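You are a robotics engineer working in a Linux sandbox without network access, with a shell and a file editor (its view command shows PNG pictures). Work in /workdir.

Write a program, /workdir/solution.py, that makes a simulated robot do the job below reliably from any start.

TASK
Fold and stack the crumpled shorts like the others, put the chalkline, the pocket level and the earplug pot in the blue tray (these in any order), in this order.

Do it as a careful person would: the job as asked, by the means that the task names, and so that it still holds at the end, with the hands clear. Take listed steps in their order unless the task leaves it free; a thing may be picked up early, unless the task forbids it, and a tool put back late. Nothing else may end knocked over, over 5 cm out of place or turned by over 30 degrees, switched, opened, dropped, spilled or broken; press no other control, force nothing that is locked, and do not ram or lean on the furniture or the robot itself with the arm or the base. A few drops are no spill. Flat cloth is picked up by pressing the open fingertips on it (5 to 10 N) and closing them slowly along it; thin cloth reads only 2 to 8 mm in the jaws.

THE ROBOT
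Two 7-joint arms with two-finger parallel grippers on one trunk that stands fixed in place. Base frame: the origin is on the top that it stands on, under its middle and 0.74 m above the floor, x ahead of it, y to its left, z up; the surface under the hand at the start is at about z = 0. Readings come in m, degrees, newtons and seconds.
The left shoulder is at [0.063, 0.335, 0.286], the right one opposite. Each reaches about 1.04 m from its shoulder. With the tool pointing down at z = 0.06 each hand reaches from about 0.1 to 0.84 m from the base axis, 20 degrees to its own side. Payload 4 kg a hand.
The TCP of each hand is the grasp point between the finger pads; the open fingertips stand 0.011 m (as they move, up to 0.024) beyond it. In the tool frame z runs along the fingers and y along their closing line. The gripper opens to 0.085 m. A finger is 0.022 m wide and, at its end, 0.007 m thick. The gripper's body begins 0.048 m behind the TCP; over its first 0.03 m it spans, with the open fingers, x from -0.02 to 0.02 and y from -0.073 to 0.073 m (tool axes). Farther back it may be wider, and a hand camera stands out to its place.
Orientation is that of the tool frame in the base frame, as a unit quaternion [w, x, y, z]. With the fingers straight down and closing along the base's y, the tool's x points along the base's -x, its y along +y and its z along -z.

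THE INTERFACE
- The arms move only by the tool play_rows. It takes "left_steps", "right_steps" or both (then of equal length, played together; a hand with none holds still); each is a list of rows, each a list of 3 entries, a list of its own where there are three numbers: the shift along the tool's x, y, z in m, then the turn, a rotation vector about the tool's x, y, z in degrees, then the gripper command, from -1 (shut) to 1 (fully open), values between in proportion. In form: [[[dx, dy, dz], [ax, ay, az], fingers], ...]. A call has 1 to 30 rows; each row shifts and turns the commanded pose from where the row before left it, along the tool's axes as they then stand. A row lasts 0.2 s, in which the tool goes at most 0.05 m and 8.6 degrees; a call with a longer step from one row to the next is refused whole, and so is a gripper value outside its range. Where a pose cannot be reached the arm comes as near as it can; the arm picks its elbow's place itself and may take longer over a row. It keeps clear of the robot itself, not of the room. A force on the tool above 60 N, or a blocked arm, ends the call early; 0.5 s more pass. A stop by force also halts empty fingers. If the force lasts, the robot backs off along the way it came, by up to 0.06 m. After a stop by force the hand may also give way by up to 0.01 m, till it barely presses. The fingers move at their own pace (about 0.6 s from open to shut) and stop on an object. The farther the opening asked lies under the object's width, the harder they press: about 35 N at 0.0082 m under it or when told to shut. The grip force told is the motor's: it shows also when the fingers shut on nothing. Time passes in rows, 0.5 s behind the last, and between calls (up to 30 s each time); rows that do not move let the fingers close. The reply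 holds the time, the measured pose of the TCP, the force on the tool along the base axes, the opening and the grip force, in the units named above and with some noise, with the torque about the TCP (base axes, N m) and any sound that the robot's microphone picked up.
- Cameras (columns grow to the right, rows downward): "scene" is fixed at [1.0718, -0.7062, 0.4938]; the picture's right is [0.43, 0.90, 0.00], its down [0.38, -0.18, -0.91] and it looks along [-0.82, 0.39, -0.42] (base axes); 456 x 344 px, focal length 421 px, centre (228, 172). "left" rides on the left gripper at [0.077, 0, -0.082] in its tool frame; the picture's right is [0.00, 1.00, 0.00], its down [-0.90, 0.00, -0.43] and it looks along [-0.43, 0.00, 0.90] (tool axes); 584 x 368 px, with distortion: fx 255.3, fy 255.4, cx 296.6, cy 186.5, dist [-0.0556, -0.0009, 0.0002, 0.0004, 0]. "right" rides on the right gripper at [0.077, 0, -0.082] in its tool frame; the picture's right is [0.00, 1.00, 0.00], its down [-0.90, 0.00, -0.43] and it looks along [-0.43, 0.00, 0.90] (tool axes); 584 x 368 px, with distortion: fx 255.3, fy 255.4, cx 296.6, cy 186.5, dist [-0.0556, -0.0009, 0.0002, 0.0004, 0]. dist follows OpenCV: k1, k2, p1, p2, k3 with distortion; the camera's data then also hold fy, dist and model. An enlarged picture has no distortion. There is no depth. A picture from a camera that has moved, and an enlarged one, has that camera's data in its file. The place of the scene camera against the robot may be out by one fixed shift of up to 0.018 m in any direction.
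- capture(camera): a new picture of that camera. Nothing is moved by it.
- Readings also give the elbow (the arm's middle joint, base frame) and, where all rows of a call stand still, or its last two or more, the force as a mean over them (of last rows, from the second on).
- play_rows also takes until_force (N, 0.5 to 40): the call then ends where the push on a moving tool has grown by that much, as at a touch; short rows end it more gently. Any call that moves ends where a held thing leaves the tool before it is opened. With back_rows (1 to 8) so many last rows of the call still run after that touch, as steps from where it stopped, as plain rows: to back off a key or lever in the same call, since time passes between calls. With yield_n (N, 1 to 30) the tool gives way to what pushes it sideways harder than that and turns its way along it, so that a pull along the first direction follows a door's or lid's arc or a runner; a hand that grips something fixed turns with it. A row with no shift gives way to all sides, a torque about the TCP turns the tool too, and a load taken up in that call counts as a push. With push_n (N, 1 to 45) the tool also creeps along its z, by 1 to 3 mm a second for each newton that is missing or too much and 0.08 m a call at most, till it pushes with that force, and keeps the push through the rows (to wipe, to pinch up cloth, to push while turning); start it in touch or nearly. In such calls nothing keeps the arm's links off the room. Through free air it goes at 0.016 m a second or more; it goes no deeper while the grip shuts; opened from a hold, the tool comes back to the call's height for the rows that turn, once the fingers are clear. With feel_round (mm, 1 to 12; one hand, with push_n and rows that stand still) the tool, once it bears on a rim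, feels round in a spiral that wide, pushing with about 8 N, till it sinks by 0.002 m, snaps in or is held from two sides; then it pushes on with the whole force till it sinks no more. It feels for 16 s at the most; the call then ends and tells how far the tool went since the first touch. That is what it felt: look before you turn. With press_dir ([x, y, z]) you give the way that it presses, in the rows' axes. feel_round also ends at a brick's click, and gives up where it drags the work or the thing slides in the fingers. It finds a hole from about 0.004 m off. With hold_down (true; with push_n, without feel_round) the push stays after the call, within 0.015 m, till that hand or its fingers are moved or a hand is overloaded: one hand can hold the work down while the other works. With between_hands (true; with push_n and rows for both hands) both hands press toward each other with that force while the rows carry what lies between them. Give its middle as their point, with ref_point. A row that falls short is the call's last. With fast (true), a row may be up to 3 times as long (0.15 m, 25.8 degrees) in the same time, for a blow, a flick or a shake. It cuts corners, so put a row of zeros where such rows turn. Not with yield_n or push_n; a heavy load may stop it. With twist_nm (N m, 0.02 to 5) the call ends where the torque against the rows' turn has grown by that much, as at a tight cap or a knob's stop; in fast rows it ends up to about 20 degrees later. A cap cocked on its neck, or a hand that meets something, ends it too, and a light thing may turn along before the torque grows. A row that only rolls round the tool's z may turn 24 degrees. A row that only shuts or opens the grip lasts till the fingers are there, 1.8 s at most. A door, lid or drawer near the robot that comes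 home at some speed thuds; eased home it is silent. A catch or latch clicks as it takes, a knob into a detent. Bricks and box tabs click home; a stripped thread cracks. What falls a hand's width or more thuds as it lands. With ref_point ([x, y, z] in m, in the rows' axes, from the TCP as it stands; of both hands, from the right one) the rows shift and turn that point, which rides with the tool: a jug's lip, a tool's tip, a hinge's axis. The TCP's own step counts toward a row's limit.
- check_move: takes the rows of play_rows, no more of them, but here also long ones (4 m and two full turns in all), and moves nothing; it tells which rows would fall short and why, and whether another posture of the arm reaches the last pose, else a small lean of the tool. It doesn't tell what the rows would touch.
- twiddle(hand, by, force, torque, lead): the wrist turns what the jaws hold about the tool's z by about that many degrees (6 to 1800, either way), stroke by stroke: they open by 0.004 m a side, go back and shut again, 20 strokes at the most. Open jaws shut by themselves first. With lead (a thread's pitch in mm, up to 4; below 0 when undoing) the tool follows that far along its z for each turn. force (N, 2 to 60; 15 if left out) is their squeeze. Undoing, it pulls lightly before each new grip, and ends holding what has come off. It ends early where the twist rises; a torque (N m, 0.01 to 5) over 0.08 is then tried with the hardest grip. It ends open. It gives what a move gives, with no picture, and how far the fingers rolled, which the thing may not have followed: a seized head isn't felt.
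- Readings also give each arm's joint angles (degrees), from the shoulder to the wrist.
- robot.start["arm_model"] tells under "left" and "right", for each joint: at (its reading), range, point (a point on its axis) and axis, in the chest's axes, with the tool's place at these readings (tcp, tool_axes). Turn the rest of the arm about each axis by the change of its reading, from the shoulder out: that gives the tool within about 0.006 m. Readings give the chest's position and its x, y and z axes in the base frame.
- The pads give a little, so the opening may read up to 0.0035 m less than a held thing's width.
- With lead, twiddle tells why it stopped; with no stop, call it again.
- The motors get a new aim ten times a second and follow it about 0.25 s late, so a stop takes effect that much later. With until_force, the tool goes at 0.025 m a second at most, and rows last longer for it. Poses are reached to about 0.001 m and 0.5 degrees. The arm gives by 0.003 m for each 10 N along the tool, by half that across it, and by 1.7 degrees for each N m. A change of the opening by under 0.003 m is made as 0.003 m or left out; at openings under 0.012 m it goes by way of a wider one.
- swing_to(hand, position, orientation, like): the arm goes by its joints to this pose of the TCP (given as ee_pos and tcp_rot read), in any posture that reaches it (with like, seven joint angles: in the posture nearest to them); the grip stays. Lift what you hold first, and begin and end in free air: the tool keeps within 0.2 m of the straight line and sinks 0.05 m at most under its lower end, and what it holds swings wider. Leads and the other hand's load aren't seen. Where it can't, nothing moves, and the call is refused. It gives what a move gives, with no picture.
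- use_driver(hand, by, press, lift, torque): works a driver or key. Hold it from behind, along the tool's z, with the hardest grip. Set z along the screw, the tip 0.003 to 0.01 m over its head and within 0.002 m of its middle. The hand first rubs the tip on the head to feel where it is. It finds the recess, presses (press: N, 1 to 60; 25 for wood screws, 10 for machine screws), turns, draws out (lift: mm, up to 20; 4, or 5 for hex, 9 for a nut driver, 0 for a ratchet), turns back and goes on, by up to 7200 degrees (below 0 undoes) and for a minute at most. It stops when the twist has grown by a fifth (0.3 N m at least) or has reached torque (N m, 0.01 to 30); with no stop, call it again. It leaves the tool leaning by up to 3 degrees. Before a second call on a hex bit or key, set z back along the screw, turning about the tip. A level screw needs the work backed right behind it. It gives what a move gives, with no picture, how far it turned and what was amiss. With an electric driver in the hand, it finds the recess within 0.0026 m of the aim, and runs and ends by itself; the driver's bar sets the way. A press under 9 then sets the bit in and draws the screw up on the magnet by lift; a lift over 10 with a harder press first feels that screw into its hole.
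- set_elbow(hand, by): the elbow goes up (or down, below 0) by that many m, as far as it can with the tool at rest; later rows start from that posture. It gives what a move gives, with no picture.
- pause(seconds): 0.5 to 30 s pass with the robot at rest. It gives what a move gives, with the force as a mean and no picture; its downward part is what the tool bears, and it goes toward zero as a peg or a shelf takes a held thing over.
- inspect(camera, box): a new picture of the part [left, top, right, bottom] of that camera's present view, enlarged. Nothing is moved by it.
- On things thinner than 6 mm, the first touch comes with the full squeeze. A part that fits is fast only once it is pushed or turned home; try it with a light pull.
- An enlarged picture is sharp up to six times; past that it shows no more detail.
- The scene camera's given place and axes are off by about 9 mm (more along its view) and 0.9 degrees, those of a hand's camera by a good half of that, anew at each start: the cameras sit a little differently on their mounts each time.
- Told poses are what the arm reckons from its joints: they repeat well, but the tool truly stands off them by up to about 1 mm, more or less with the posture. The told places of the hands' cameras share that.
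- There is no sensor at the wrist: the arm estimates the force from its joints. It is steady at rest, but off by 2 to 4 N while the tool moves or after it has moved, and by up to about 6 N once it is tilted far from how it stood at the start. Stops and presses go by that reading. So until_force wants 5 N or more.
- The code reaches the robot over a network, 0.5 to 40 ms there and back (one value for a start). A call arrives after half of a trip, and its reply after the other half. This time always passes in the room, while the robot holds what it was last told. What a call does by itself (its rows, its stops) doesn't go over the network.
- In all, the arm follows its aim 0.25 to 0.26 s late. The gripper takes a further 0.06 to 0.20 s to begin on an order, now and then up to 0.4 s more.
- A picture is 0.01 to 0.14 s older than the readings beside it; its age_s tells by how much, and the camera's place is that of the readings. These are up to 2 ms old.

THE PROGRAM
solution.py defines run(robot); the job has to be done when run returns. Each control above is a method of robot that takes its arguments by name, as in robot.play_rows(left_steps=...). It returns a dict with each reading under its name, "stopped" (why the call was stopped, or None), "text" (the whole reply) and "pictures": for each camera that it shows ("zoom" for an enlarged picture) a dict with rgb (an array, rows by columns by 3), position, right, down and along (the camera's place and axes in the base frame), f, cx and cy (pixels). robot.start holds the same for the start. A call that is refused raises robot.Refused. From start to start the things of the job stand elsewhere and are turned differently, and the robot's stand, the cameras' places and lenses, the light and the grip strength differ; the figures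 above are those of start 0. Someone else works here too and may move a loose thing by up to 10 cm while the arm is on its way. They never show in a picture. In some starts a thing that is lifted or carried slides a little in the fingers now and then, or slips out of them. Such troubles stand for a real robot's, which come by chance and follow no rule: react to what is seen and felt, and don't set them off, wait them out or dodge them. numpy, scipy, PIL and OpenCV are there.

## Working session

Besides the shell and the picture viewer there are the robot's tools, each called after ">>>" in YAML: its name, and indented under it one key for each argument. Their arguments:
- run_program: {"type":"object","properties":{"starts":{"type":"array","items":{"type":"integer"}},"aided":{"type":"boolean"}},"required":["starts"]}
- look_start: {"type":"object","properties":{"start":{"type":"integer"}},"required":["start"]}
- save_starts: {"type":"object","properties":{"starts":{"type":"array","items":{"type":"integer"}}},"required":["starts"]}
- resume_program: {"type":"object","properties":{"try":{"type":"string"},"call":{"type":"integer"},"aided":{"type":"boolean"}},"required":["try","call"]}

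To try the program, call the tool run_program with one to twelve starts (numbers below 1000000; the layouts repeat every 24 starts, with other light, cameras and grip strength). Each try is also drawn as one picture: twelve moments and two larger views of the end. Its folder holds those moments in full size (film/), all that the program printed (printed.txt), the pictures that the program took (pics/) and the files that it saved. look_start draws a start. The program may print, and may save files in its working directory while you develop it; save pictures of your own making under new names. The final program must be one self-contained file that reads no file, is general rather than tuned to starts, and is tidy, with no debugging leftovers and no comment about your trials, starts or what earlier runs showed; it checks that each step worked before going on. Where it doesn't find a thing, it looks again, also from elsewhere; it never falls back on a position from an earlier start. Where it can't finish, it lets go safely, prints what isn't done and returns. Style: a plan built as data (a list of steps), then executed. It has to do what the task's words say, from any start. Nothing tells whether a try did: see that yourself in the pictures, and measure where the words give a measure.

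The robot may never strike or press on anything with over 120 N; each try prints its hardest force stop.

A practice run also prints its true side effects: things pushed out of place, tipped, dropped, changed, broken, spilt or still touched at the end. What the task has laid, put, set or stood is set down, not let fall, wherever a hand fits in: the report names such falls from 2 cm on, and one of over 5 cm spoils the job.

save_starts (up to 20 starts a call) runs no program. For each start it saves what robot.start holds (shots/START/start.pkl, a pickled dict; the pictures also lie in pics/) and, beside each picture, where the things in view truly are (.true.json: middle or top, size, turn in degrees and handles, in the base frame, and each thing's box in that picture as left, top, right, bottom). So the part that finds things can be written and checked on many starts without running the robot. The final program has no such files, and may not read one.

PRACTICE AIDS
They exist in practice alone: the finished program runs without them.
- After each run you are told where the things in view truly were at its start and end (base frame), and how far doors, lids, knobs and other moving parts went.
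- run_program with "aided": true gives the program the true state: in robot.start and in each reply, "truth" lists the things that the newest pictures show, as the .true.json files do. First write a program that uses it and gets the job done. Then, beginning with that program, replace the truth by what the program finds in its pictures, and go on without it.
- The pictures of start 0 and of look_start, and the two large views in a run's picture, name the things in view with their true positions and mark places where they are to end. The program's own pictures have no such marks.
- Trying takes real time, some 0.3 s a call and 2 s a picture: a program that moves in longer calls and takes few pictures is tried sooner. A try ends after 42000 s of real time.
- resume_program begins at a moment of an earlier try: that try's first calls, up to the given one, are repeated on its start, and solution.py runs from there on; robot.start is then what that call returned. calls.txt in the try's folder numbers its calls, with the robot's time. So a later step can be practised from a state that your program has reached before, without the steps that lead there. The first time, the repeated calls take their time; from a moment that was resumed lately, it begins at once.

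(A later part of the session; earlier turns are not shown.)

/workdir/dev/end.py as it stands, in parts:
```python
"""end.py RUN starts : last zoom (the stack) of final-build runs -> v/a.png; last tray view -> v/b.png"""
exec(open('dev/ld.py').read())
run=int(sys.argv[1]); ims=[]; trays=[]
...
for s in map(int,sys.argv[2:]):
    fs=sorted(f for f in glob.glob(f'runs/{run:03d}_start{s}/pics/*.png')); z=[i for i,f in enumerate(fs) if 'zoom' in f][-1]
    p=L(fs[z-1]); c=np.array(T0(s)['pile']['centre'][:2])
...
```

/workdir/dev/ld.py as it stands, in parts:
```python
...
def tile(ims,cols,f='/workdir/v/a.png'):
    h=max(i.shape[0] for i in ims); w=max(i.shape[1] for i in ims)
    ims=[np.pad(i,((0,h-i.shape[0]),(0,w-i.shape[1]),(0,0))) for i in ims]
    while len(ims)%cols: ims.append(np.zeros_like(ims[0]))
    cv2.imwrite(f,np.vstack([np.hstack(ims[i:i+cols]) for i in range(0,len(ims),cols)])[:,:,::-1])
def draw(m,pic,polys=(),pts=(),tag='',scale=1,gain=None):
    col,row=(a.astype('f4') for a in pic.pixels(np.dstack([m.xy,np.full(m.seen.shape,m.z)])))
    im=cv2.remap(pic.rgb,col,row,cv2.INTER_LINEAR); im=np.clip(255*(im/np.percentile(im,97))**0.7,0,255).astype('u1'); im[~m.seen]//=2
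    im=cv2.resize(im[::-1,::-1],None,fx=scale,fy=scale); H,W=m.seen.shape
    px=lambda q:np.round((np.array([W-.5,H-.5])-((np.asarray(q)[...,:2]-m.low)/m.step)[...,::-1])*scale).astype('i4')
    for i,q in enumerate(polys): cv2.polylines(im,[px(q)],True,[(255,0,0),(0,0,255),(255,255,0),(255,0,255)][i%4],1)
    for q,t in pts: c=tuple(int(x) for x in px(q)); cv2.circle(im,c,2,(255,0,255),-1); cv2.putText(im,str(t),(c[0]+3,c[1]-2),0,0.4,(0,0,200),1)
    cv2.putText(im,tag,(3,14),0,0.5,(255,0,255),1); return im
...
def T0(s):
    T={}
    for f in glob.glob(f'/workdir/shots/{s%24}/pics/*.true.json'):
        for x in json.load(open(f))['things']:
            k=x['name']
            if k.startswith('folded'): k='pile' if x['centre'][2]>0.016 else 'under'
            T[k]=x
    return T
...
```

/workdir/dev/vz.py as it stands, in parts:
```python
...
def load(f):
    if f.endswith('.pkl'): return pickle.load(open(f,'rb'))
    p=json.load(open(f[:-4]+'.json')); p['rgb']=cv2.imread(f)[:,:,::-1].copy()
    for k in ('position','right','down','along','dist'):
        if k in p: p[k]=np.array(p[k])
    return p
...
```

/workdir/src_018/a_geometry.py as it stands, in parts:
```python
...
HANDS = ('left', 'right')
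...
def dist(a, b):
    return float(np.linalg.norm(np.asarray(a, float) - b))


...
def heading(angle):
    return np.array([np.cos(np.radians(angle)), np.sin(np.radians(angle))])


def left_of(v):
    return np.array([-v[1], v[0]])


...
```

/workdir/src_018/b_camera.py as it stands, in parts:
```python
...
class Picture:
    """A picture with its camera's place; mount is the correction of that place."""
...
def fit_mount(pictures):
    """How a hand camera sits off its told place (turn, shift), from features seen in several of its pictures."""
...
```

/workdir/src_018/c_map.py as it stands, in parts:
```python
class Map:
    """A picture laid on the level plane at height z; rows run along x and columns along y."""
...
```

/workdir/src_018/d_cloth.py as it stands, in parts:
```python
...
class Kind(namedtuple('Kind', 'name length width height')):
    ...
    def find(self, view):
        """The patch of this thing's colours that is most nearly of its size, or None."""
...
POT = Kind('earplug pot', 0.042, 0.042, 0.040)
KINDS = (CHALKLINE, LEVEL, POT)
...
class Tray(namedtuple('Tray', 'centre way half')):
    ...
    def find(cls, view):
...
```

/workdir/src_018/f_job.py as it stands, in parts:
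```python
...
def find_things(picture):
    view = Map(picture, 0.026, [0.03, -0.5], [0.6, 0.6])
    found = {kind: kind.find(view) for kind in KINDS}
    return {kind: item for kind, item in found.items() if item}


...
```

```bash
cd /workdir && cat src/d_cloth.py
```

```text
# ---------------------------------------------------------------- what the pictures show

Corner = namedtuple('Corner', 'tip inward angle index')
Pile = namedtuple('Pile', 'corner away outline')    # where its two folds meet; the way from waist to fold
Item = namedtuple('Item', 'centre way outline')
SEAM, SHADOW = 0.06, 0.25                           # a seam darkens the cloth by something between these


class Shape:
    """A piece of cloth as one picture shows it."""

    def __init__(self, view, patch):
        self.view, self.outline = view, view.outline(patch)
        self.area = patch.sum() * view.step ** 2
        self.middle = (self.outline.min(0) + self.outline.max(0)) / 2
        self.radius = float(np.linalg.norm(self.outline - self.middle, axis=1).max())
        self.cut = view.cut_off(patch)

    def corners(self, arm=14, widest=140):
        """The convex corners; arm is the number of outline points to either side that make one."""
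        def towards(far, near):
            way = np.roll(self.outline, -far, 0) - np.roll(self.outline, -near, 0)
            return np.degrees(np.arctan2(way[:, 1], way[:, 0]))

        blunt = (towards(-arm, 0) - towards(arm, 0)) % 360
        angle = (towards(-arm, -2) - towards(arm, 2)) % 360
        inward = towards(arm, 2) + angle / 2
        sharpest = (blunt == ndi.minimum_filter1d(blunt, 2 * arm + 1, mode='wrap')) & (blunt < widest)
        return [Corner(self.outline[i], heading(inward[i]), angle[i], i) for i in np.flatnonzero(sharpest)]

    def corner_near(self, point, within):
        near = [c for c in self.corners() if dist(c.tip, point) < within]
        return min(near, key=lambda c: dist(c.tip, point) + c.angle * 4e-4, default=None)

    def outermost(self, corner, within):
        """The corner with its tip where this outline reaches farthest out; None if that is not so near."""
        near = self.outline[np.linalg.norm(self.outline - corner.tip, axis=1) < within + 0.006]
        if not len(near):
            return None
        depth = near @ corner.inward
        tip = near[depth < depth.min() + 0.001].mean(0)
        return corner._replace(tip=tip) if dist(tip, corner.tip) < within else None

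    def between(self, first, second):
        """The outline counterclockwise from one corner to another."""
        return np.roll(self.outline, -first.index, 0)[:(second.index - first.index) % len(self.outline) + 1]

    def band_ends(self, sharp):
        """The corners that the waistband's seam runs from, and those that it runs to, going counterclockwise."""
        runs = [(corner, np.roll(self.outline, -corner.index, 0)) for corner in self.corners(10)]
        return [[corner for corner, run in runs if 1.3 * SEAM < seam_along(sharp, run[part]) < SHADOW]
                for part in (slice(40), slice(-40, None))]

    def free_band(self, sharp):
        """The two corners of the waistband, if all of it lies free and straight."""
        found = []
        for first in self.corners():
            for second in self.corners():
                edge, span = self.between(first, second), dist(first.tip, second.tip)
                if WAIST - 0.04 < span < WAIST + 0.025 and len(edge) * 0.002 < 1.13 * span:
                    found.append((seam_along(sharp, edge), first, second))
        seam, first, second = max(found, key=lambda f: f[0], default=(0, None, None))
        if seam < SEAM:
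            return None
        way = azimuth(second.tip - first.tip)
        ends = first._replace(inward=heading(way + 48)), second._replace(inward=heading(way + 132))
        return [self.outermost(corner, 0.05) or corner for corner in ends]

    def waist(self, sharp):
        """The likely corners of the waistband, the left one first, or None; sharp is a finer map."""
        loose = [ends for ends in product(*self.band_ends(sharp)) if 0.24 < dist(ends[0].tip, ends[1].tip) < WAIST]
        ends = self.free_band(sharp) or min(loose, key=lambda e: len(self.between(*e)), default=None)
        return ends and sorted(ends, key=lambda corner: -corner.tip[1])


def seam_along(view, edge):
    """How plainly the waistband's dark seam runs alongside a stretch of an outline."""
    edge = ndi.gaussian_filter1d(edge, 4, axis=0, mode='nearest')
    along = edge[12:] - edge[:-12]
    inward = along[:, ::-1] * [-1, 1] / np.linalg.norm(along, axis=1, keepdims=True)
    depths = np.arange(BAND - 0.016, BAND + 0.03, 0.001)
    light = view.sample(view.light, edge[6:-6, None] + inward[:, None] * depths[:, None])
    light = ndi.uniform_filter1d(light, 13, axis=0)
    return float(np.median((np.minimum(light[:, :-8], light[:, 8:]) - light[:, 4:-4]).max(1)))


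def as_pile(shape):
    """The shape as a pile of folded shorts, or None if it lacks the two straight, square folds."""
    for corner in shape.corners(40, 105):
        if corner.inward @ heading(135) > 0.9:
            run = np.roll(shape.outline, -corner.index, 0)
            cross, centre = run[8:115], run[-115:-8]
            (p, across), (q, away) = fit_line(cross, [0, 1]), fit_line(centre, [1, 0])
            bent = np.abs(np.r_[(cross - p) @ left_of(across), (centre - q) @ left_of(away)])
            if np.percentile(bent, 85) < 0.004 and abs(across @ away) < 0.1:
                meeting = q + away * ((p - q) @ left_of(across)) / (away @ left_of(across))
                return Pile(meeting, unit(away - left_of(across)), shape.outline)
    return None


def table_edge(view):
    """How far ahead the table ends."""
    top = ndi.binary_opening(view.wood() | view.cloth(), np.ones((15, 15)))
    ends = [np.flatnonzero(column)[-1] for column in top.T if column.any()]
    return float(view.low[0] + np.median(ends) * view.step)


class Kind(namedtuple('Kind', 'name length width height')):
    """One of the small things, with its size as it lies."""

    def colours(self, view):
        if self.name == 'chalkline':
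            return (view.red > 0.5) & (view.blue > -0.12)
        if self.name == 'pocket level':
            return (view.blue < -0.42) & (view.red < 0.2)
        white = ndi.binary_opening(view.white(), iterations=round(0.002 / view.step))
        return ndi.binary_closing(view.orange() | white, iterations=round(0.006 / view.step))

    def find(self, view):
        """The patch of this thing's colours that is most nearly of its size, or None."""
        found = []
        for patch in view.patches(self.colours(view) & view.seen, 0.4 * self.length * self.width):
            outline = view.outline(patch)
            centre, sides, turn = cv2.minAreaRect((outline * 1000).astype('f4'))
            misfit = abs(np.log(max(sides) / 1000 / self.length)) + abs(np.log(min(sides) / 1000 / self.width))
            lit = self is not POT or (view.orange() | (view.bright > 0))[patch].mean() > 0.4
            if misfit < 0.75 and lit and len(view.cut_off(patch)) < 12:
                found.append((misfit, Item(np.array(centre) / 1000, self.way(view, patch), outline)))
        return min(found, key=lambda f: f[0], default=(0, None))[1]

    def way(self, view, patch):
        """The direction in which the thing lies; None for a pot that stands."""
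        if self.length > self.width:
            return np.linalg.eigh(np.cov(view.xy[patch].T))[1][:, 1]
        body = view.orange() & patch
        if body.sum() < 0.5 * patch.sum():
            return None
        return heading(cv2.minAreaRect((view.xy[body] * 1000).astype('f4'))[2])


CHALKLINE = Kind('chalkline', 0.082, 0.050, 0.028)
LEVEL = Kind('pocket level', 0.090, 0.032, 0.020)
POT = Kind('earplug pot', 0.042, 0.042, 0.040)
KINDS = (CHALKLINE, LEVEL, POT)
TRAY_RIM, TRAY_FLOOR, TRAY_WALL = 0.049, 0.013, 0.005


class Tray(namedtuple('Tray', 'centre way half')):
    """The tray; half holds half its inner length and width."""

    @classmethod
    def find(cls, view):
        blue = ndi.binary_opening(view.seen & (view.blue > 0.42) & (view.red < -0.24))
        for patch in view.patches(ndi.binary_dilation(blue, iterations=12), 0.025):
            centre, sides, turn = cv2.minAreaRect((view.xy[blue & patch] * 1000).astype('f4'))
            half = np.array(sorted(sides, reverse=True)) / 2000 - TRAY_WALL
            if len(view.cut_off(blue & patch)) < 20:
                return cls(np.array(centre) / 1000, heading(turn + 90 * (sides[1] > sides[0])), half)
        return None

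    def point(self, along, across):
        return self.centre + self.way * along + left_of(self.way) * across

    def walls(self, out=0.0):
        ends = [self.point(*((self.half + out) * signs)) for signs in ((1, 1), (-1, 1), (-1, -1), (1, -1), (1, 1))]
        return np.concatenate([np.linspace(a, b, 40) for a, b in zip(ends, ends[1:])])

    def holds(self, item):
        return bool(box_distances(item.outline, self.centre, self.way, *self.half).max() < TRAY_WALL + 0.002)
```

```bash
cd /workdir && cat src/g_fold.py
```

```text
# ---------------------------------------------------------------- folding

Pinch = namedtuple('Pinch', 'place yaw opening', defaults=(0.04,))
# For each time that the shorts are hung by one corner: which corner, and where the way into the cloth from that
# corner is turned to. The first is right for a corner that sticks out of a heap.
HANGS = [('squarest', 236), ('same', 305), ('same', 90)] + [('band', 236), ('band', 236), ('same', 340)] * 6
# Ways to take up all four layers at the open side: opening, depth from the edge.
SIDE_PINCHES = [(0.07, 0.028), (0.085, 0.035), (0.085, 0.025)]
# The hands' way while they spread the shorts: distance beyond the table's edge, height, turn of the corners.
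SPREADING = [(0.05, 0.48, 0), (0.06, 0.12, 0), (-0.05, 0.07, 20), (-0.48, 0.012, 45)]
LETTING_GO = 0.035              # opening at which pinched cloth is free


def yaw_near(hand, place, closing, yaw):
    return min(yaws_across(hand, place, azimuth(closing)), key=lambda y: abs(y - yaw))


def corner_pinch(hand, corner, yaw):
    """Closes along the corner's middle line, one finger on the table and one on the cloth."""
    place = corner.tip + 0.012 * corner.inward
    return Pinch(place, yaw_near(hand, place, corner.inward, yaw))


def pinch_pose(hand, pinch, height):
    """The pose of a pinch with the lowest edge of the open fingers at a height."""
    pose = reach_to(hand, at(pinch.place, 0.005), pinch.yaw, way=heading(pinch.yaw), opening=pinch.opening)
    return lowest_at(pose, pinch.opening, height)


def hover(job, pinches):
    for hand, pinch in pinches.items():
        job.arms.swing(hand, reach_to(hand, at(pinch.place, 0.0), pinch.yaw, opening=WIDE_OPEN, back=HOVER))


def take_up(job, pinches, surface=0.0, push=7):
    """Presses the open fingertips on the cloth and shuts them along it."""
    arms = job.arms
    arms.opening.update({hand: pinch.opening for hand, pinch in pinches.items()})
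    arms.move({hand: [pinch_pose(hand, p, surface + z) for z in (0.08, 0.03)] for hand, p in pinches.items()})
    arms.move({hand: [pinch_pose(hand, p, surface + 0.008)] for hand, p in pinches.items()}, speed=0.1)
    rows = {hand: [arms.row(hand, (1e-4 * way, 0, 0)) for way in (1, -1)] for hand in pinches}
    arms.opening.update(dict.fromkeys(pinches, 0.0))
    arms.play({hand: rows[hand] + [arms.row(hand, (1e-4 * way, 0, 0)) for way in (1, -1, 1, -1)] for hand in pinches},
              push_n=push)
    check_hold(job, pinches)


def check_hold(job, hands):
    for hand in hands:
        if job.arms.width(hand) < 0.0008:
            raise Trouble(f'the {hand} hand holds no cloth')


def take_corners(job, corners, yaws):
    """Hovers over corners, makes sure that they are still there and pinches them."""
    hover(job, {hand: corner_pinch(hand, corner, yaws[hand]) for hand, corner in corners.items()})
    seen = {hand: job.see_corner(hand, corner) for hand, corner in corners.items()}
    if None in seen.values():
        raise Trouble('a corner of the shorts is no longer where it was seen')
    take_up(job, {hand: corner_pinch(hand, corner, yaws[hand]) for hand, corner in seen.items()})


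def carry(job, stops, speed=0.2):
    """Carries pinched cloth through each hand's stops."""
    job.arms.move({hand: job.arms.route(hand, stops[hand]) for hand in stops}, speed)
    check_hold(job, stops)


def release(job, hands):
    job.arms.fingers(hands, LETTING_GO, rows=3)
    job.arms.withdraw(hands)


def draw_taut(job, most):
    """Moves the hands apart till the cloth between them pulls, and gives their distance."""
    arms = job.arms
    apart = arms.tip('left') - arms.tip('right')
    more = unit(apart) * (most - np.linalg.norm(apart)) / 2
    arms.move({'left': [arms.shifted('left', more)], 'right': [arms.shifted('right', -more)]}, 0.025, until_force=6)
    check_hold(job, HANDS)
    return dist(arms.tip('left'), arms.tip('right'))


def squarest_corner(job, shorts):
    """The squarest corner that lies on the table, which is where two views agree."""
    height = min(0.2 + 1.35 * shorts.radius, 0.6)
    first, second = (job.see_shorts(height, back).corners(10) for back in (0.0, 0.12))
    if not first or not second:
        raise Trouble('the shorts show no corner')
    pairs = [(c, min(second, key=lambda d: dist(c.tip, d.tip))) for c in first]
    return min(pairs, key=lambda p: abs((p[0].angle + p[1].angle) / 2 - 90) + 2000 * dist(p[0].tip, p[1].tip))[0]


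def corner_to_hang_by(job, shorts, sharp, which):
    """The corner held before; or another one of the waistband, else the one that hung lowest; or the squarest."""
    if which == 'same' and (same := shorts.outermost(Corner(job.held_last, heading(-90), 90, 0), 0.07)):
        return same
    if which != 'squarest':
        starts, ends = shorts.band_ends(sharp)
        others = [c for c in starts + ends if dist(c.tip, job.held_last) > 0.07] or shorts.corners(10)
        if others:
            return max(others, key=lambda c: dist(c.tip, job.held_last))
    return squarest_corner(job, shorts)


def hang_out(job, corner, twist):
    """Lifts the shorts by one corner till they hang free, turns them and trails them onto the table."""
    arms = job.arms
    take_corners(job, {'right': corner}, {'right': azimuth(corner.inward) - 90})
    end = job.held_last = np.array([job.edge - 0.24, job.pile.corner[1] - 0.09])
    job.shorts_at = end - [0, 0.295]
    path = [at(end - [0, short], z) for short, z in ((0.56, 0.66), (0.38, 0.31), (0.06, 0.05), (0, 0.012))]
    yaw = arms.yaw['right'] + twist - azimuth(corner.inward)
    yaw = outward('right', path[0]) + wrap(yaw - outward('right', path[0]) - 40) + 40
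    job.hangs += 1
    stops = [(point, outward('right', point) + np.clip(yaw - outward('right', point), -171, 171)) for point in path]
    carry(job, {'right': [(arms.tip('right') + [-0.02, 0.02, 0.15], arms.yaw['right']), *stops]}, speed=0.24)
    release(job, ['right'])


def trail_down(job, hands):
    """Lifts held cloth clear of everything and trails it onto the free part of the table."""
    arms = job.arms
    tips = {hand: arms.tip(hand) for hand in hands}
    shift = job.lane - np.mean([tip[1] for tip in tips.values()])
    job.shorts_at, job.waist_corner, job.on_pile = np.array([job.edge - 0.25, job.lane]), None, False
    way = [(job.edge - 0.04, 0.55), (job.edge - 0.04, 0.42), (job.edge - 0.44, 0.015)]
    carry(job, {hand: [(point, arms.yaw[hand]) for point in (at(tip, 0.55), *([x, tip[1] + shift, z] for x, z in way))]
                for hand, tip in tips.items()})


def take_off_pile(job):
    """Takes badly folded shorts off the pile again, by their top layer."""
    away = job.pile.away
    pinches = {'right': Pinch(job.pile.corner + 0.06 * (left_of(away) - away), azimuth(away) - 90, 0.05)}
    job.step_aside('left')
    hover(job, pinches)
    take_up(job, pinches, surface=PILE_TOP + 0.01)
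    trail_down(job, ['right'])
    release(job, ['right'])
    job.see_pile()


def open_waist(job):
    """Turns the upper half of the folded waistband back, by its top layer."""
    corner = job.see_shorts().corner_near(job.waist_corner, 0.06)
    if corner:
        pinches = {'right': Pinch(corner.tip + 0.04 * heading(-50), 45, 0.03)}
        hover(job, pinches)
        take_up(job, pinches, surface=0.006, push=5)
        lay_corner(job, corner.tip + [0.03, 0.04 - WAIST], -90, 0.1, heading(-135))
    job.waist_corner = None


def undo_folds(job):
    """Undoes the folds, if there are any, of an attempt that went wrong."""
    if job.on_pile:
        take_off_pile(job)
    elif job.waist_corner is not None:
        open_waist(job)


def see_waist(job):
    """The shorts, a finer map of them, and the corners of the waistband if both hands can take them."""
    shorts = job.see_shorts()
    sharp = job.see_seams(shorts)
    waist = shorts.waist(sharp) if job.hangs else None
    if waist and (dist(waist[0].tip, SHOULDER['left'][:2]) > 0.83 or waist[0].tip[1] - waist[1].tip[1] < 0.15):
        waist = None
    return shorts, sharp, waist


def free_waistband(job):
    """Hangs the shorts out, again and again, till both ends of the waistband can be pinched."""
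    while True:
        shorts, sharp, job.waist = see_waist(job)
        if job.waist:
            return
        if job.hangs == len(HANGS):
            raise Trouble('the waistband does not come free')
        which, twist = HANGS[job.hangs]
        hang_out(job, corner_to_hang_by(job, shorts, sharp, which), twist)


def spread(job):
    """Hangs the shorts by both waist corners and draws them flat over the table's edge. The hands hold on."""
    arms = job.arms
    waist, job.waist = job.waist or see_waist(job)[2], None
    if not waist:
        raise Unfolded('the waistband does not lie free')
    job.step_aside('right')
    take_corners(job, dict(zip(HANDS, waist)), {'left': -70, 'right': -80})
    side = {'left': 1, 'right': -1}
    job.shorts_at = np.array([job.edge - 0.25, job.lane])
    carry(job, {hand: [(arms.tip(hand) + [0, 0, 0.1], arms.yaw[hand]),
                       ([job.edge - 0.1, job.lane + side[hand] * 0.15, 0.52], -90)] for hand in HANDS}, speed=0.24)
    taut = draw_taut(job, WAIST + 0.01)
    span = min(taut, WAIST - 0.01) - 0.006
    carry(job, {hand: [([job.edge + x, job.lane + side[hand] * span / 2, z], -90 - side[hand] * turn)
                       for x, z, turn in SPREADING] for hand in HANDS})
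    if not WAIST - 0.055 < taut < WAIST + 0.005:
        raise Unfolded('the hands did not hold the ends of the waistband')


def join_waist_corners(job):
    """Lets go of the left waist corner and lays the right one on it."""
    arms = job.arms
    if arms.opening['right'] > 0:
        raise Unfolded('the waistband has been let go')
    pinched = arms.tip('left')[:2]
    job.shorts_at = pinched + [0.22, -0.1]
    release(job, ['left'])
    job.step_aside('left')
    lay_corner(job, pinched - [0.004, 0.016], 90, 0.1, heading(135))
    job.waist_corner = pinched + 0.016 * heading(135)


def lay_corner(job, goal, turn, height, outward_way):
    """Carries the corner in the right hand in a low arc to a goal, turning it on the way, and lets it go.

    The open fingers leave outward just over the cloth, and so turn down the tip that was pinched.
    """
    arms = job.arms
    start, yaw = arms.tip('right'), arms.yaw['right']
    carry(job, {'right': [(at(mix(start[:2], goal, share), z), yaw + turn * share)
                          for share, z in ((0.28, height), (0.7, height + 0.01), (1, 0.017))]})
    arms.fingers(['right'], LETTING_GO, rows=3)
    sweep = [arms.pose('right'), *arms.route('right', [(at(goal + 0.045 * outward_way, 0.017), yaw + turn)])]
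    arms.move({'right': [lowest_at(pose, LETTING_GO, 0.015) for pose in sweep]}, speed=0.08)
    arms.withdraw(['right'])


def hem_corners(job, shorts):
    """The hem corners, outer and inner, of the leg that lies underneath, and the outer one of the leg on top."""
    waist = job.waist_corner
    ends = [c for c in shorts.corners(14, 125) if SIDE - 0.07 < dist(c.tip, waist) < SIDE + 0.05]
    ends.sort(key=lambda c: azimuth(c.tip - waist))
    if len(ends) < 3 or dist(ends[-1].tip, waist + [LENGTH, FLARE]) > 0.1:
        raise Unfolded('the legs do not lie side by side')
    upper, *inner, lower = ends
    if all(abs(dist(c.tip, upper.tip) - HEM) > 0.04 for c in inner):
        raise Unfolded('the upper leg does not lie flat')
    return lower, min(inner, key=lambda c: abs(dist(c.tip, lower.tip) - HEM + 0.04)), upper


def stroke_out(job, outer, inner):
    """Strokes outward across the lower leg, to turn back its side where that lies folded over."""
    arms, across = job.arms, unit(outer.tip - inner.tip)
    far = min(HEM - 0.025 - dist(outer.tip, inner.tip), job.pile.corner[1] - 0.055 - outer.tip[1])
    strokes = [Pinch(outer.tip + 0.085 * left_of(across) + out * across, azimuth(across), WIDE_OPEN)
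               for out in (-0.11, far)]
    hover(job, {'right': strokes[0]})
    arms.move({'right': [pinch_pose('right', strokes[0], z) for z in (0.08, 0.02)]})
    arms.move({'right': [pinch_pose('right', stroke, 0.006) for stroke in strokes]}, speed=0.08)
    arms.withdraw(['right'])


def join_hems(job):
    """Lays the hem corner of the upper leg on that of the lower one, once that leg lies at its full width."""
    for _ in range(3):
        shorts = job.see_shorts()
        lower, inner, upper = hem_corners(job, shorts)
        if dist(lower.tip, inner.tip) > HEM - 0.03:
            break
        stroke_out(job, lower, inner)
    else:
        raise Unfolded('the lower leg stays folded over')
    side = shorts.outline[np.linalg.norm(shorts.outline - lower.tip, axis=1) < 0.1, 1].max()
    take_corners(job, {'right': upper}, {'right': 30})
    job.shorts_at = job.waist_corner + [LENGTH / 2, -0.05]
    lay_corner(job, np.array([lower.tip[0] - 0.008, side - 0.009]), wrap(38 - azimuth(upper.inward)), 0.12, heading(38))


def measure_half(job, shorts):
    """The way down the legs, and the two ends of the line where the lengthwise fold is to be folded across."""
    outline, waist = shorts.outline, job.waist_corner
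    outer, inner = (shorts.corner_near(waist - [0, y], 0.06) for y in (0, WAIST / 2))
    if not outer or not inner or not 0.088 < shorts.area < 0.135:
        raise Unfolded('the shorts do not lie folded lengthwise')
    point, way = fit_line(np.roll(outline, -inner.index, 0)[10:130], [1, 0])
    along, across = ((outline - point) @ np.array([way, left_of(way)]).T).T
    along -= np.percentile(along[(across > 0.02) & (across < 0.16) & (along < 0)], 30)
    if not (LENGTH - 0.04 < along.max() < LENGTH + 0.04 and 0.24 < np.ptp(across) < 0.33):
        raise Unfolded('the lengthwise fold is not of the right size')
    line = np.flatnonzero(np.abs(along - CROSS_FOLD) < 0.004)
    return way, outline[line[np.argmin(across[line])]], outline[line[np.argmax(across[line])]]


def stack(job):
    """Lifts the half-folded shorts at the cross fold and lays them on the pile, legs under and waist on top."""
    arms = job.arms
    if job.on_pile:                     # they slipped out as they were laid; the next step judges them
        return
    if job.waist_corner is None:
        raise Unfolded('the lengthwise fold has come undone')
    job.step_aside('right')
    job.see_pile()
    for opening, depth in SIDE_PINCHES:
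        way, closed_end, open_end = measure_half(job, job.see_shorts())
        across = left_of(way)
        right, left = closed_end + 0.02 * across, open_end - depth * across
        pinches = {'right': Pinch(right, yaw_near('right', right, way, -90), 0.05),
                   'left': Pinch(left, yaw_near('left', left, way, -45), opening)}
        hover(job, pinches)
        take_up(job, pinches, surface=0.004)
        if arms.width('left') > 0.0048:
            break
        release(job, HANDS)
    else:
        raise Trouble('not all layers come up at the open side')
    lay_on_pile(job, azimuth(way), (arms.tip('right')[:2] - closed_end) @ across)


def lay_on_pile(job, lay, margin):
    """Lays the shorts, held at the cross fold, on the pile; margin is from the right hand to the centre fold."""
    arms, pile = job.arms, job.pile
    offsets = {'right': margin, 'left': margin + dist(arms.tip('left'), arms.tip('right'))}
    path = [(0.28, 0.31), (0.275, 0.245), (0.23, 0.175), (0.05, 0.03), (0.015, 0.016)]
    stops = {}
    for hand in HANDS:
        end = pile.corner + left_of(pile.away) * offsets[hand] - pile.away * 0.008 * (hand == 'left')
        yaw = arms.yaw[hand] + azimuth(pile.away) - lay
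        stops[hand] = [(arms.tip(hand) + [0, 0, 0.3], arms.yaw[hand])]
        stops[hand] += [(at(end - pile.away * short, PILE_TOP + z), yaw) for short, z in path]
    carry(job, {hand: stops[hand][:2] for hand in HANDS})
    job.on_pile = True
    carry(job, {hand: stops[hand][2:] for hand in HANDS}, speed=0.15)
    release(job, HANDS)


def measure_stack(job):
    """How far the shorts stand out over the pile, and how plainly their waistband shows where the pile's did."""
    pile, middle = job.pile, job.pile.outline.mean(0)
    picture = job.arms.look('left', middle + [0, -0.03], 0.45)
    view = Map(picture, PILE_TOP + 0.01, middle - 0.3, middle + 0.3)
    cloth = [patch for patch in view.patches(view.cloth(), 0.03) if view.sample(patch, [middle])[0] > 0.5]
    if not cloth:
        raise Trouble('the pile is not seen')
    hull = cv2.convexHull((pile.outline * 1000).astype('f4'))
    outline = view.outline(cloth[0])
    sides = outline[(pile.corner - outline) @ pile.away < CROSS_FOLD - 0.025]       # the seam tells of the waist's edge
    standing_out = max(-cv2.pointPolygonTest(hull, point.tolist(), True) for point in sides * 1000)
    top = job.close_up('left', picture, pile.outline, PILE_TOP + 0.025)
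    fold = pile.corner + np.arange(0.16, 0.02, -0.002)[:, None] * left_of(pile.away)
    return standing_out / 1000, max(seam_along(top, fold - (CROSS_FOLD + more) * pile.away) for more in (0, 0.012))


def check_stack(job):
    job.step_aside('right')
    standing_out, seam = measure_stack(job)
    if standing_out > 0.028:
        raise Unfolded('the shorts stand out over the pile')
    if seam < SEAM:
        raise Unfolded('the waistband does not show on top of the pile')
```

```bash
cd /workdir && cat > dev/it.py <<'E'
"""it.py RUN starts : errors of the things' places in a final-build run, from above and in the near views"""
exec(open('dev/ld.py').read())
run=int(sys.argv[1])
def L(f,m=np.zeros(6)):
    d=json.load(open(f[:-3]+'json')); d['rgb']=np.ascontiguousarray(cv2.imread(f)[:,:,::-1]); return Picture(d,m)
for s in map(int,sys.argv[2:]):
    fs=sorted(glob.glob(f'runs/{run:03d}_start{s}/pics/*.png'))[3:]
    mount={h:fit_mount([L(f) for f in fs if h in f][:5]) for h in HANDS}
    z=[i for i,f in enumerate(fs) if 'zoom' in f][-1]
    T=T0(s); tr={k:np.array([v for n,v in T.items() if k.name in n][0]['centre'][:2]) for k in KINDS}
    print(s,{h:np.round(m*1000,1) for h,m in mount.items()})
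    for f in fs[z+1:]:
        h='left' if 'left' in f else 'right'; p=L(f,mount[h]); out=[]
        if p.eye[2]>0.27:
            for k,it in find_things(p).items():
                if dist(it.centre,tr[k])<0.03: out.append(f'{k.name[:6]} {np.round((it.centre-tr[k])*1000,1)}')
        else:
            k=min(KINDS,key=lambda k:dist(tr[k],(p.eye+p.axes[:,2]*0.18)[:2]))
            view=Map(p,0.006+0.8*k.height,tr[k]-0.12,tr[k]+0.12,0.0015); it=k.find(view)
            lat=p.axes[:2,0]
            out.append(f'NEAR {k.name[:6]} tool-truth lateral {(p.told[0][:2]-tr[k])@lat*1000:.1f} '+(f'seen-truth lateral {(it.centre-tr[k])@lat*1000:.1f} along {(it.centre-tr[k])@left_of(lat)*1000:.1f}' if it else 'none'))
        if out: print('  ',os.path.basename(f),f'{p.eye[2]:.2f}',' | '.join(out))
E
python3 dev/it.py 18 48 49 50 51 52 53 54 55 56 57 58 59 2>&1 | cut -c1-170
```

```text
48 {'left': array([ -1.6, -10.5,   6. ,   2.2,   1.6,  -1.8]), 'right': array([ -9.2, -11.8,  -1.7,   1.7,  -5.1,   1.7])}
   127_left.png 0.42 chalkl [2.  0.2]
   129_left.png 0.42 chalkl [3. 1.] | pocket [2.2 0.1] | earplu [-2.  4.]
   134_right.png 0.17 NEAR chalkl tool-truth lateral 2.0 seen-truth lateral -0.6 along 2.0
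   157_left.png 0.42 pocket [ 1.7 -0.6] | earplu [-1.   3.4]
   162_right.png 0.17 NEAR pocket tool-truth lateral -0.2 seen-truth lateral -2.1 along -1.2
   185_left.png 0.42 earplu [-5. -1.]
   190_right.png 0.16 NEAR earplu tool-truth lateral -5.3 seen-truth lateral -4.9 along 5.5
49 {'left': array([ 2. ,  3.3, -2.2, -5.9,  2.7, -4.6]), 'right': array([-1.5,  0.4, -2.5,  4.5, -1.7,  6.9])}
   128_left.png 0.42 chalkl [2.  1.7] | pocket [0.5 3.8] | earplu [-2.1 -4.2]
   130_left.png 0.43 chalkl [2.7 1.3] | pocket [-1.1  1.1] | earplu [ 2.1 -6. ]
   135_right.png 0.17 NEAR chalkl tool-truth lateral 3.0 seen-truth lateral 0.2 along 0.1
   153_left.png 0.43 pocket [0.7 3.4] | earplu [-2.2 -5. ]
   156_left.png 0.43 pocket [0.2 3.6] | earplu [-2.4 -5. ]
   158_left.png 0.42 pocket [1.7 0.1] | earplu [-4.  1.]
   162_right.png 0.17 NEAR pocket tool-truth lateral 1.2 seen-truth lateral -1.5 along -0.8
   181_left.png 0.42 earplu [-2.  -4.7]
   183_left.png 0.42 earplu [-0.1 -6.6]
   185_left.png 0.42 earplu [1.  1.7]
   190_right.png 0.17 NEAR earplu tool-truth lateral 0.1 seen-truth lateral -3.5 along -1.3
50 {'left': array([ 7.7,  7.2, -2.4,  1.3, -0.7, -1.4]), 'right': array([-0.7, -0.9, -0. , -3.1,  2. , -0.9])}
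   128_left.png 0.42 chalkl [-1.   0.1] | pocket [-1.2  2.7] | earplu [-2.9 -5.2]
   130_left.png 0.42 chalkl [-1.4 -0. ] | pocket [-1.8 -0.3] | earplu [-4.6 -5.8]
   135_right.png 0.18 NEAR chalkl tool-truth lateral 1.3 seen-truth lateral 0.7 along -0.2
   146_left.png 0.42 pocket [-1.3  2.7] | earplu [-3.4 -5.6]
   148_left.png 0.42 pocket [-0.6 -0.3] | earplu [-6. -3.]
   153_right.png 0.18 NEAR chalkl tool-truth lateral 45.9 seen-truth lateral 44.5 along 33.9
   172_left.png 0.42 pocket [-1.2  2.5] | earplu [-2.1 -6.1]
   174_left.png 0.42 pocket [-1.2  2.6] | earplu [-5.1 -4.2]
   176_left.png 0.42 pocket [ 0.8 -1. ] | earplu [-5.9  2.4]
   181_right.png 0.18 NEAR pocket tool-truth lateral 2.0 seen-truth lateral 0.3 along -1.1
   199_left.png 0.42 earplu [-3.4 -5.6]
   201_left.png 0.42 earplu [-5.1 -4.3]
   204_left.png 0.42 earplu [-0.   0.3]
   208_right.png 0.19 NEAR earplu tool-truth lateral 1.1 seen-truth lateral -1.1 along -3.4
51 {'left': array([-2.5,  2.7,  4.2,  0.8,  3. ,  1. ]), 'right': array([-2.9,  2.2,  0.5, -1.6, -1.8, -1.6])}
   128_left.png 0.42 pocket [3.2 6.7] | earplu [ 5.3 -1.3]
   130_left.png 0.42 chalkl [-1.9  1.5] | pocket [-1.1  4.3]
   135_right.png 0.18 NEAR chalkl tool-truth lateral -2.4 seen-truth lateral -0.7 along -2.0
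   154_left.png 0.42 pocket [1.7 6. ] | earplu [ 3.1 -2. ]
   156_left.png 0.42 pocket [1.5 5.7] | earplu [ 0.5 -3.5]
   160_right.png 0.42 pocket [-1.5  1.1] | earplu [4.1 3.8]
   164_left.png 0.18 NEAR pocket tool-truth lateral 0.9 seen-truth lateral 1.1 along -2.7
   182_left.png 0.42 earplu [ 0.5 -3.5]
   184_left.png 0.42 earplu [ 1.3 -2.2]
   186_left.png 0.42 earplu [0. 2.]
   189_left.png 0.18 NEAR earplu tool-truth lateral 0.2 seen-truth lateral -1.0 along -1.8
52 {'left': array([ 1.6, -0.2, -9.2,  4.1,  3.7, 12.7]), 'right': array([ 3.4, -3.8, -0. , -3.4, -1.5,  0.7])}
   128_left.png 0.41 chalkl [-1.5  0.1] | pocket [0. 5.] | earplu [ 3.2 -4. ]
   132_right.png 0.42 chalkl [-1.5  1.7] | pocket [-0.6  3.7] | earplu [5.5 1.5]
   136_left.png 0.17 NEAR chalkl tool-truth lateral -1.4 seen-truth lateral 0.6 along -1.9
   154_left.png 0.41 pocket [0.1 5.4] | earplu [ 1.1 -4.8]
   156_left.png 0.41 pocket [0.3 5.5] | earplu [ 1.1 -4.8]
   160_right.png 0.42 pocket [-0.7  1.7] | earplu [3.4 7.8]
   164_left.png 0.17 NEAR pocket tool-truth lateral -0.3 seen-truth lateral -0.1 along -2.6
   182_left.png 0.41 earplu [ 0.9 -4.7]
   184_left.png 0.41 earplu [ 0.5 -4.6]
   187_right.png 0.42 earplu [0.4 1.4]
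   192_left.png 0.17 NEAR earplu tool-truth lateral -1.0 seen-truth lateral -1.5 along -3.2
53 {'left': array([-11.6,  -2.4,  -9.3,  -1.2,   2.8,   5.4]), 'right': array([-9.6,  3.2,  2. , -2.9,  0.6, -3. ])}
   128_left.png 0.42 chalkl [-1.8 -0.8] | earplu [ 2.8 -6.7]
   130_left.png 0.49 chalkl [-0.9 -0.7] | pocket [0.4 1.2] | earplu [ 0.9 -8.7]
   133_left.png 0.42 chalkl [-1.8  0.3] | pocket [-0.9  0.3] | earplu [ 5.  -2.5]
   137_right.png 0.19 NEAR chalkl tool-truth lateral -1.9 seen-truth lateral -1.1 along -0.1
   156_left.png 0.42 earplu [ 1.  -6.1]
   158_left.png 0.42 earplu [ 0.4 -9.3]
   161_left.png 0.42 pocket [-0.8 -0.4] | earplu [3.  4.3]
   164_left.png 0.15 NEAR pocket tool-truth lateral 1.5 seen-truth lateral 0.6 along -2.1
   181_left.png 0.42 earplu [ 0.1 -8.6]
   183_left.png 0.42 earplu [ 3.3 -7.4]
   185_left.png 0.42 earplu [-1.6 -0.4]
   189_left.png 0.19 NEAR earplu tool-truth lateral 2.2 seen-truth lateral 2.3 along -1.5
54 {'left': array([ 6.5, 10.6, -1.8, -1.5, -1.5,  5.7]), 'right': array([ 3.4, -7.8,  8.5,  2.7,  1.6, 12. ])}
   129_left.png 0.41 chalkl [-1.6  0.2] | pocket [0.2 3.4] | earplu [ 2.8 -4.6]
   132_left.png 0.41 chalkl [-2.4 -0.1] | pocket [-0.5  1.1] | earplu [ 4.2 -1.4]
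   136_right.png 0.17 NEAR chalkl tool-truth lateral 0.1 seen-truth lateral -0.6 along -0.0
   155_left.png 0.41 earplu [ 2. -5.]
   157_left.png 0.41 earplu [ 2.5 -5.3]
   160_left.png 0.41 pocket [-1.2 -0.1] | earplu [3.  2.9]
   164_right.png 0.18 NEAR pocket tool-truth lateral -0.2 seen-truth lateral -0.2 along -0.0
   183_left.png 0.41 earplu [-0.7 -4.9]
   185_left.png 0.41 earplu [ 2.5 -4.5]
   187_left.png 0.41 earplu [-1.  -0.9]
   192_right.png 0.18 NEAR earplu tool-truth lateral -0.2 seen-truth lateral 0.8 along -3.7
55 {'left': array([ 6.3, -1.9, -4.4,  0.8, -0.8,  5.5]), 'right': array([ 6.8,  2.5,  2.5, -3.5, -1.1, -8.3])}
   129_left.png 0.41 chalkl [1.7 1.6] | pocket [2.8 4.8] | earplu [ 5. -4.]
   132_left.png 0.41 chalkl [2.2 3.1] | pocket [0.8 3.3] | earplu [7.4 0. ]
   136_right.png 0.20 NEAR chalkl tool-truth lateral 0.9 seen-truth lateral -2.3 along -0.4
   156_left.png 0.41 pocket [2.5 4.9] | earplu [ 4.  -3.8]
   158_left.png 0.41 pocket [2.5 4.9] | earplu [ 3.5 -5.5]
   160_left.png 0.41 pocket [0.7 2.5] | earplu [7.  6.3]
   163_left.png 0.13 NEAR pocket tool-truth lateral -2.1 seen-truth lateral -0.7 along 0.9
   181_left.png 0.41 earplu [ 3.7 -4.2]
   183_left.png 0.41 earplu [ 4.1 -4. ]
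   185_left.png 0.41 earplu [1.6 1.8]
   188_left.png 0.18 NEAR earplu tool-truth lateral 0.8 seen-truth lateral 0.1 along -4.8
56 {'left': array([  0.3,  -0.9,   4.5,  -6.9,  -2.5, -11.3]), 'right': array([ 1.7, 12.8, 15.9, -2.8, -1.2, -2.2])}
   127_left.png 0.43 chalkl [-0.5  1.3] | pocket [0.3 1.6] | earplu [ 1.6 -8.1]
   129_left.png 0.51 chalkl [-0.6  0.8] | pocket [-0.4  1.6] | earplu [ 5.5 -7.6]
   131_left.png 0.43 chalkl [ 0.3 -0.4] | pocket [ 0.6 -1.4] | earplu [ 9.5 -3.4]
   134_left.png 0.19 NEAR chalkl tool-truth lateral -0.3 seen-truth lateral -0.7 along 0.8
   152_left.png 0.43 pocket [-0.6  1.2] | earplu [ 2.5 -7.5]
   154_left.png 0.43 pocket [-0.1  0.8] | earplu [ 2.1 -7.9]
   158_right.png 0.42 pocket [0.8 1.2] | earplu [4.  5.4]
   161_right.png 0.18 NEAR pocket tool-truth lateral -3.5 seen-truth lateral -3.4 along -0.0
   180_left.png 0.43 earplu [ 4. -6.]
   182_left.png 0.43 earplu [ 2.5 -7.5]
   184_left.png 0.43 earplu [ 2. -0.]
   189_right.png 0.18 NEAR earplu tool-truth lateral -4.1 seen-truth lateral -1.6 along -2.3
57 {'left': array([-8.2,  1. ,  9.4,  0.6,  2.2,  3.8]), 'right': array([-6.7, -1.1,  2.2,  4. , -5.3,  3.2])}
   147_left.png 0.42 chalkl [-1.6  1.3] | pocket [0.6 3.1] | earplu [-0.8  2.9]
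   149_left.png 0.50 chalkl [-1.4  1.4] | pocket [-0.   2.3] | earplu [-0.9  4. ]
   151_left.png 0.42 chalkl [-0.2  0.2] | pocket [-0.  0.] | earplu [-1.1  1. ]
   155_left.png 0.18 NEAR chalkl tool-truth lateral -2.1 seen-truth lateral -1.6 along -0.8
   172_left.png 0.42 pocket [-0.3  3.2] | earplu [-3.5  2.1]
   174_left.png 0.42 pocket [-0.4  2.5] | earplu [-4.5  0.3]
   178_right.png 0.42 pocket [-0.5 -0.3] | earplu [-2.9  2.3]
   181_right.png 0.19 NEAR pocket tool-truth lateral 1.0 seen-truth lateral 0.7 along -0.3
   200_left.png 0.42 earplu [-4.4  0.7]
   202_left.png 0.42 earplu [-2.5  2.4]
   204_left.png 0.42 earplu [-10.2   6.6]
   207_left.png 0.18 NEAR earplu tool-truth lateral 9.9 none
   217_left.png 0.42 earplu [-6.9  1. ]
   219_left.png 0.42 earplu [-11.7   6.7]
   224_right.png 0.17 NEAR earplu tool-truth lateral -10.9 seen-truth lateral -5.4 along 6.2
58 {'left': array([-8.3,  3.8,  6.5,  6. ,  2.9,  5.8]), 'right': array([ 4.1,  1.4, -6.8, -1. ,  1. ,  0.2])}
   129_left.png 0.41 chalkl [-1.4  1.4] | pocket [1.6 3.2] | earplu [ 2.7 -4. ]
   131_left.png 0.42 chalkl [0.2 3.4] | pocket [1.9 2.3] | earplu [9.1 3.5]
   136_right.png 0.18 NEAR chalkl tool-truth lateral -2.5 seen-truth lateral 1.1 along -2.1
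   155_left.png 0.41 pocket [1.6 3.7] | earplu [ 6.3 -2.5]
   157_left.png 0.41 pocket [2.  3.9] | earplu [ 4.6 -1.8]
   159_left.png 0.42 pocket [1.5 2.2] | earplu [ 7.4 11.1]
   164_right.png 0.18 NEAR pocket tool-truth lateral 0.4 seen-truth lateral -0.4 along -2.1
   183_left.png 0.42 earplu [ 3.4 -4.3]
   185_left.png 0.42 earplu [ 4. -2.]
   187_left.png 0.41 earplu [0.  5.1]
   192_right.png 0.19 NEAR earplu tool-truth lateral -0.1 seen-truth lateral -0.4 along -2.9
59 {'left': array([-9.3,  1.8,  1.7, -4.7,  4.9, -5.1]), 'right': array([ -1.2,  -6.6, -16.4,   0.4,  -3.2,  -1.3])}
   128_left.png 0.43 chalkl [1.  1.3] | pocket [5.  5.1] | earplu [ 5.4 -3.5]
   132_right.png 0.42 chalkl [0.2 1.7] | pocket [4.6 3.3] | earplu [6. 0.]
   137_left.png 0.18 NEAR chalkl tool-truth lateral -1.4 seen-truth lateral -0.5 along 0.9
   154_left.png 0.43 pocket [5.8 5.6] | earplu [ 3.1 -5. ]
   156_left.png 0.43 pocket [5.5 6. ] | earplu [ 2.1 -5.3]
   160_right.png 0.42 pocket [1.1 1.1] | earplu [4.8 7. ]
   164_left.png 0.19 NEAR pocket tool-truth lateral -2.1 seen-truth lateral -1.4 along -0.8
   182_left.png 0.43 earplu [ 2.4 -5.7]
   184_left.png 0.43 earplu [ 2.1 -5.3]
   187_right.png 0.42 earplu [1.4 2.5]
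   192_left.png 0.19 NEAR earplu tool-truth lateral -3.7 seen-truth lateral -0.1 along -3.0
```

```bash
cd /workdir && cat > /tmp/p.py <<'E'
exec(open('dev/ld.py').read())
def L(f,m=np.zeros(6)):
    d=json.load(open(f[:-3]+'json')); d['rgb']=np.ascontiguousarray(cv2.imread(f)[:,:,::-1]); return Picture(d,m)
ims=[]
for s,n in ((57,'204_left'),(57,'207_left'),(57,'224_right'),(48,'185_left'),(48,'190_right'),(58,'187_left'),(58,'159_left'),(53,'158_left')):
    fs=sorted(glob.glob(f'runs/018_start{s}/pics/*.png'))[3:]
    h=n.split('_')[1]; m=fit_mount([L(f) for f in fs if h in f][:5]); p=L(f'runs/018_start{s}/pics/{n}.png',m)
    T=[v for k,v in T0(s).items() if 'earplug' in k][0]; c=np.array(T['centre'][:2]); print(T)
    v=Map(p,T['centre'][2]+0.02,c-0.07,c+0.07,0.001); it=POT.find(v)
    circ=c+0.021*np.array([heading(a) for a in range(0,360,10)])
    ims.append(draw(v,p,[circ]+([it.outline] if it else []),[],f'{s} {n}',2.2))
tile(ims,4)
E
python3 /tmp/p.py
```

```text
{'name': 'earplug pot', 'centre': [0.315, -0.033, 0.029], 'size': [0.042, 0.042, 0.04], 'yaw': 8.0, 'tilt': 0, 'foot_top_z': [0.009, 0.049]}
{'name': 'earplug pot', 'centre': [0.315, -0.033, 0.029], 'size': [0.042, 0.042, 0.04], 'yaw': 8.0, 'tilt': 0, 'foot_top_z': [0.009, 0.049]}
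{'name': 'earplug pot', 'centre': [0.315, -0.033, 0.029], 'size': [0.042, 0.042, 0.04], 'yaw': 8.0, 'tilt': 0, 'foot_top_z': [0.009, 0.049]}
{'name': 'earplug pot', 'centre': [0.106, 0.038, 0.025], 'size': [0.042, 0.042, 0.04], 'yaw': 72.0, 'tilt': 20, 'foot_top_z': [-0.003, 0.053]}
{'name': 'earplug pot', 'centre': [0.106, 0.038, 0.025], 'size': [0.042, 0.042, 0.04], 'yaw': 72.0, 'tilt': 20, 'foot_top_z': [-0.003, 0.053]}
{'name': 'earplug pot', 'centre': [0.333, 0.163, 0.029], 'size': [0.042, 0.042, 0.04], 'yaw': 3.0, 'tilt': 0, 'foot_top_z': [0.009, 0.049], 'box': [290, 21, 325, 60]}
{'name': 'earplug pot', 'centre': [0.333, 0.163, 0.029], 'size': [0.042, 0.042, 0.04], 'yaw': 3.0, 'tilt': 0, 'foot_top_z': [0.009, 0.049], 'box': [290, 21, 325, 60]}
{'name': 'earplug pot', 'centre': [0.323, 0.199, 0.029], 'size': [0.042, 0.042, 0.04], 'yaw': -5.0, 'tilt': 0, 'foot_top_z': [0.009, 0.049], 'box': [354, 76, 388, 107]}
```

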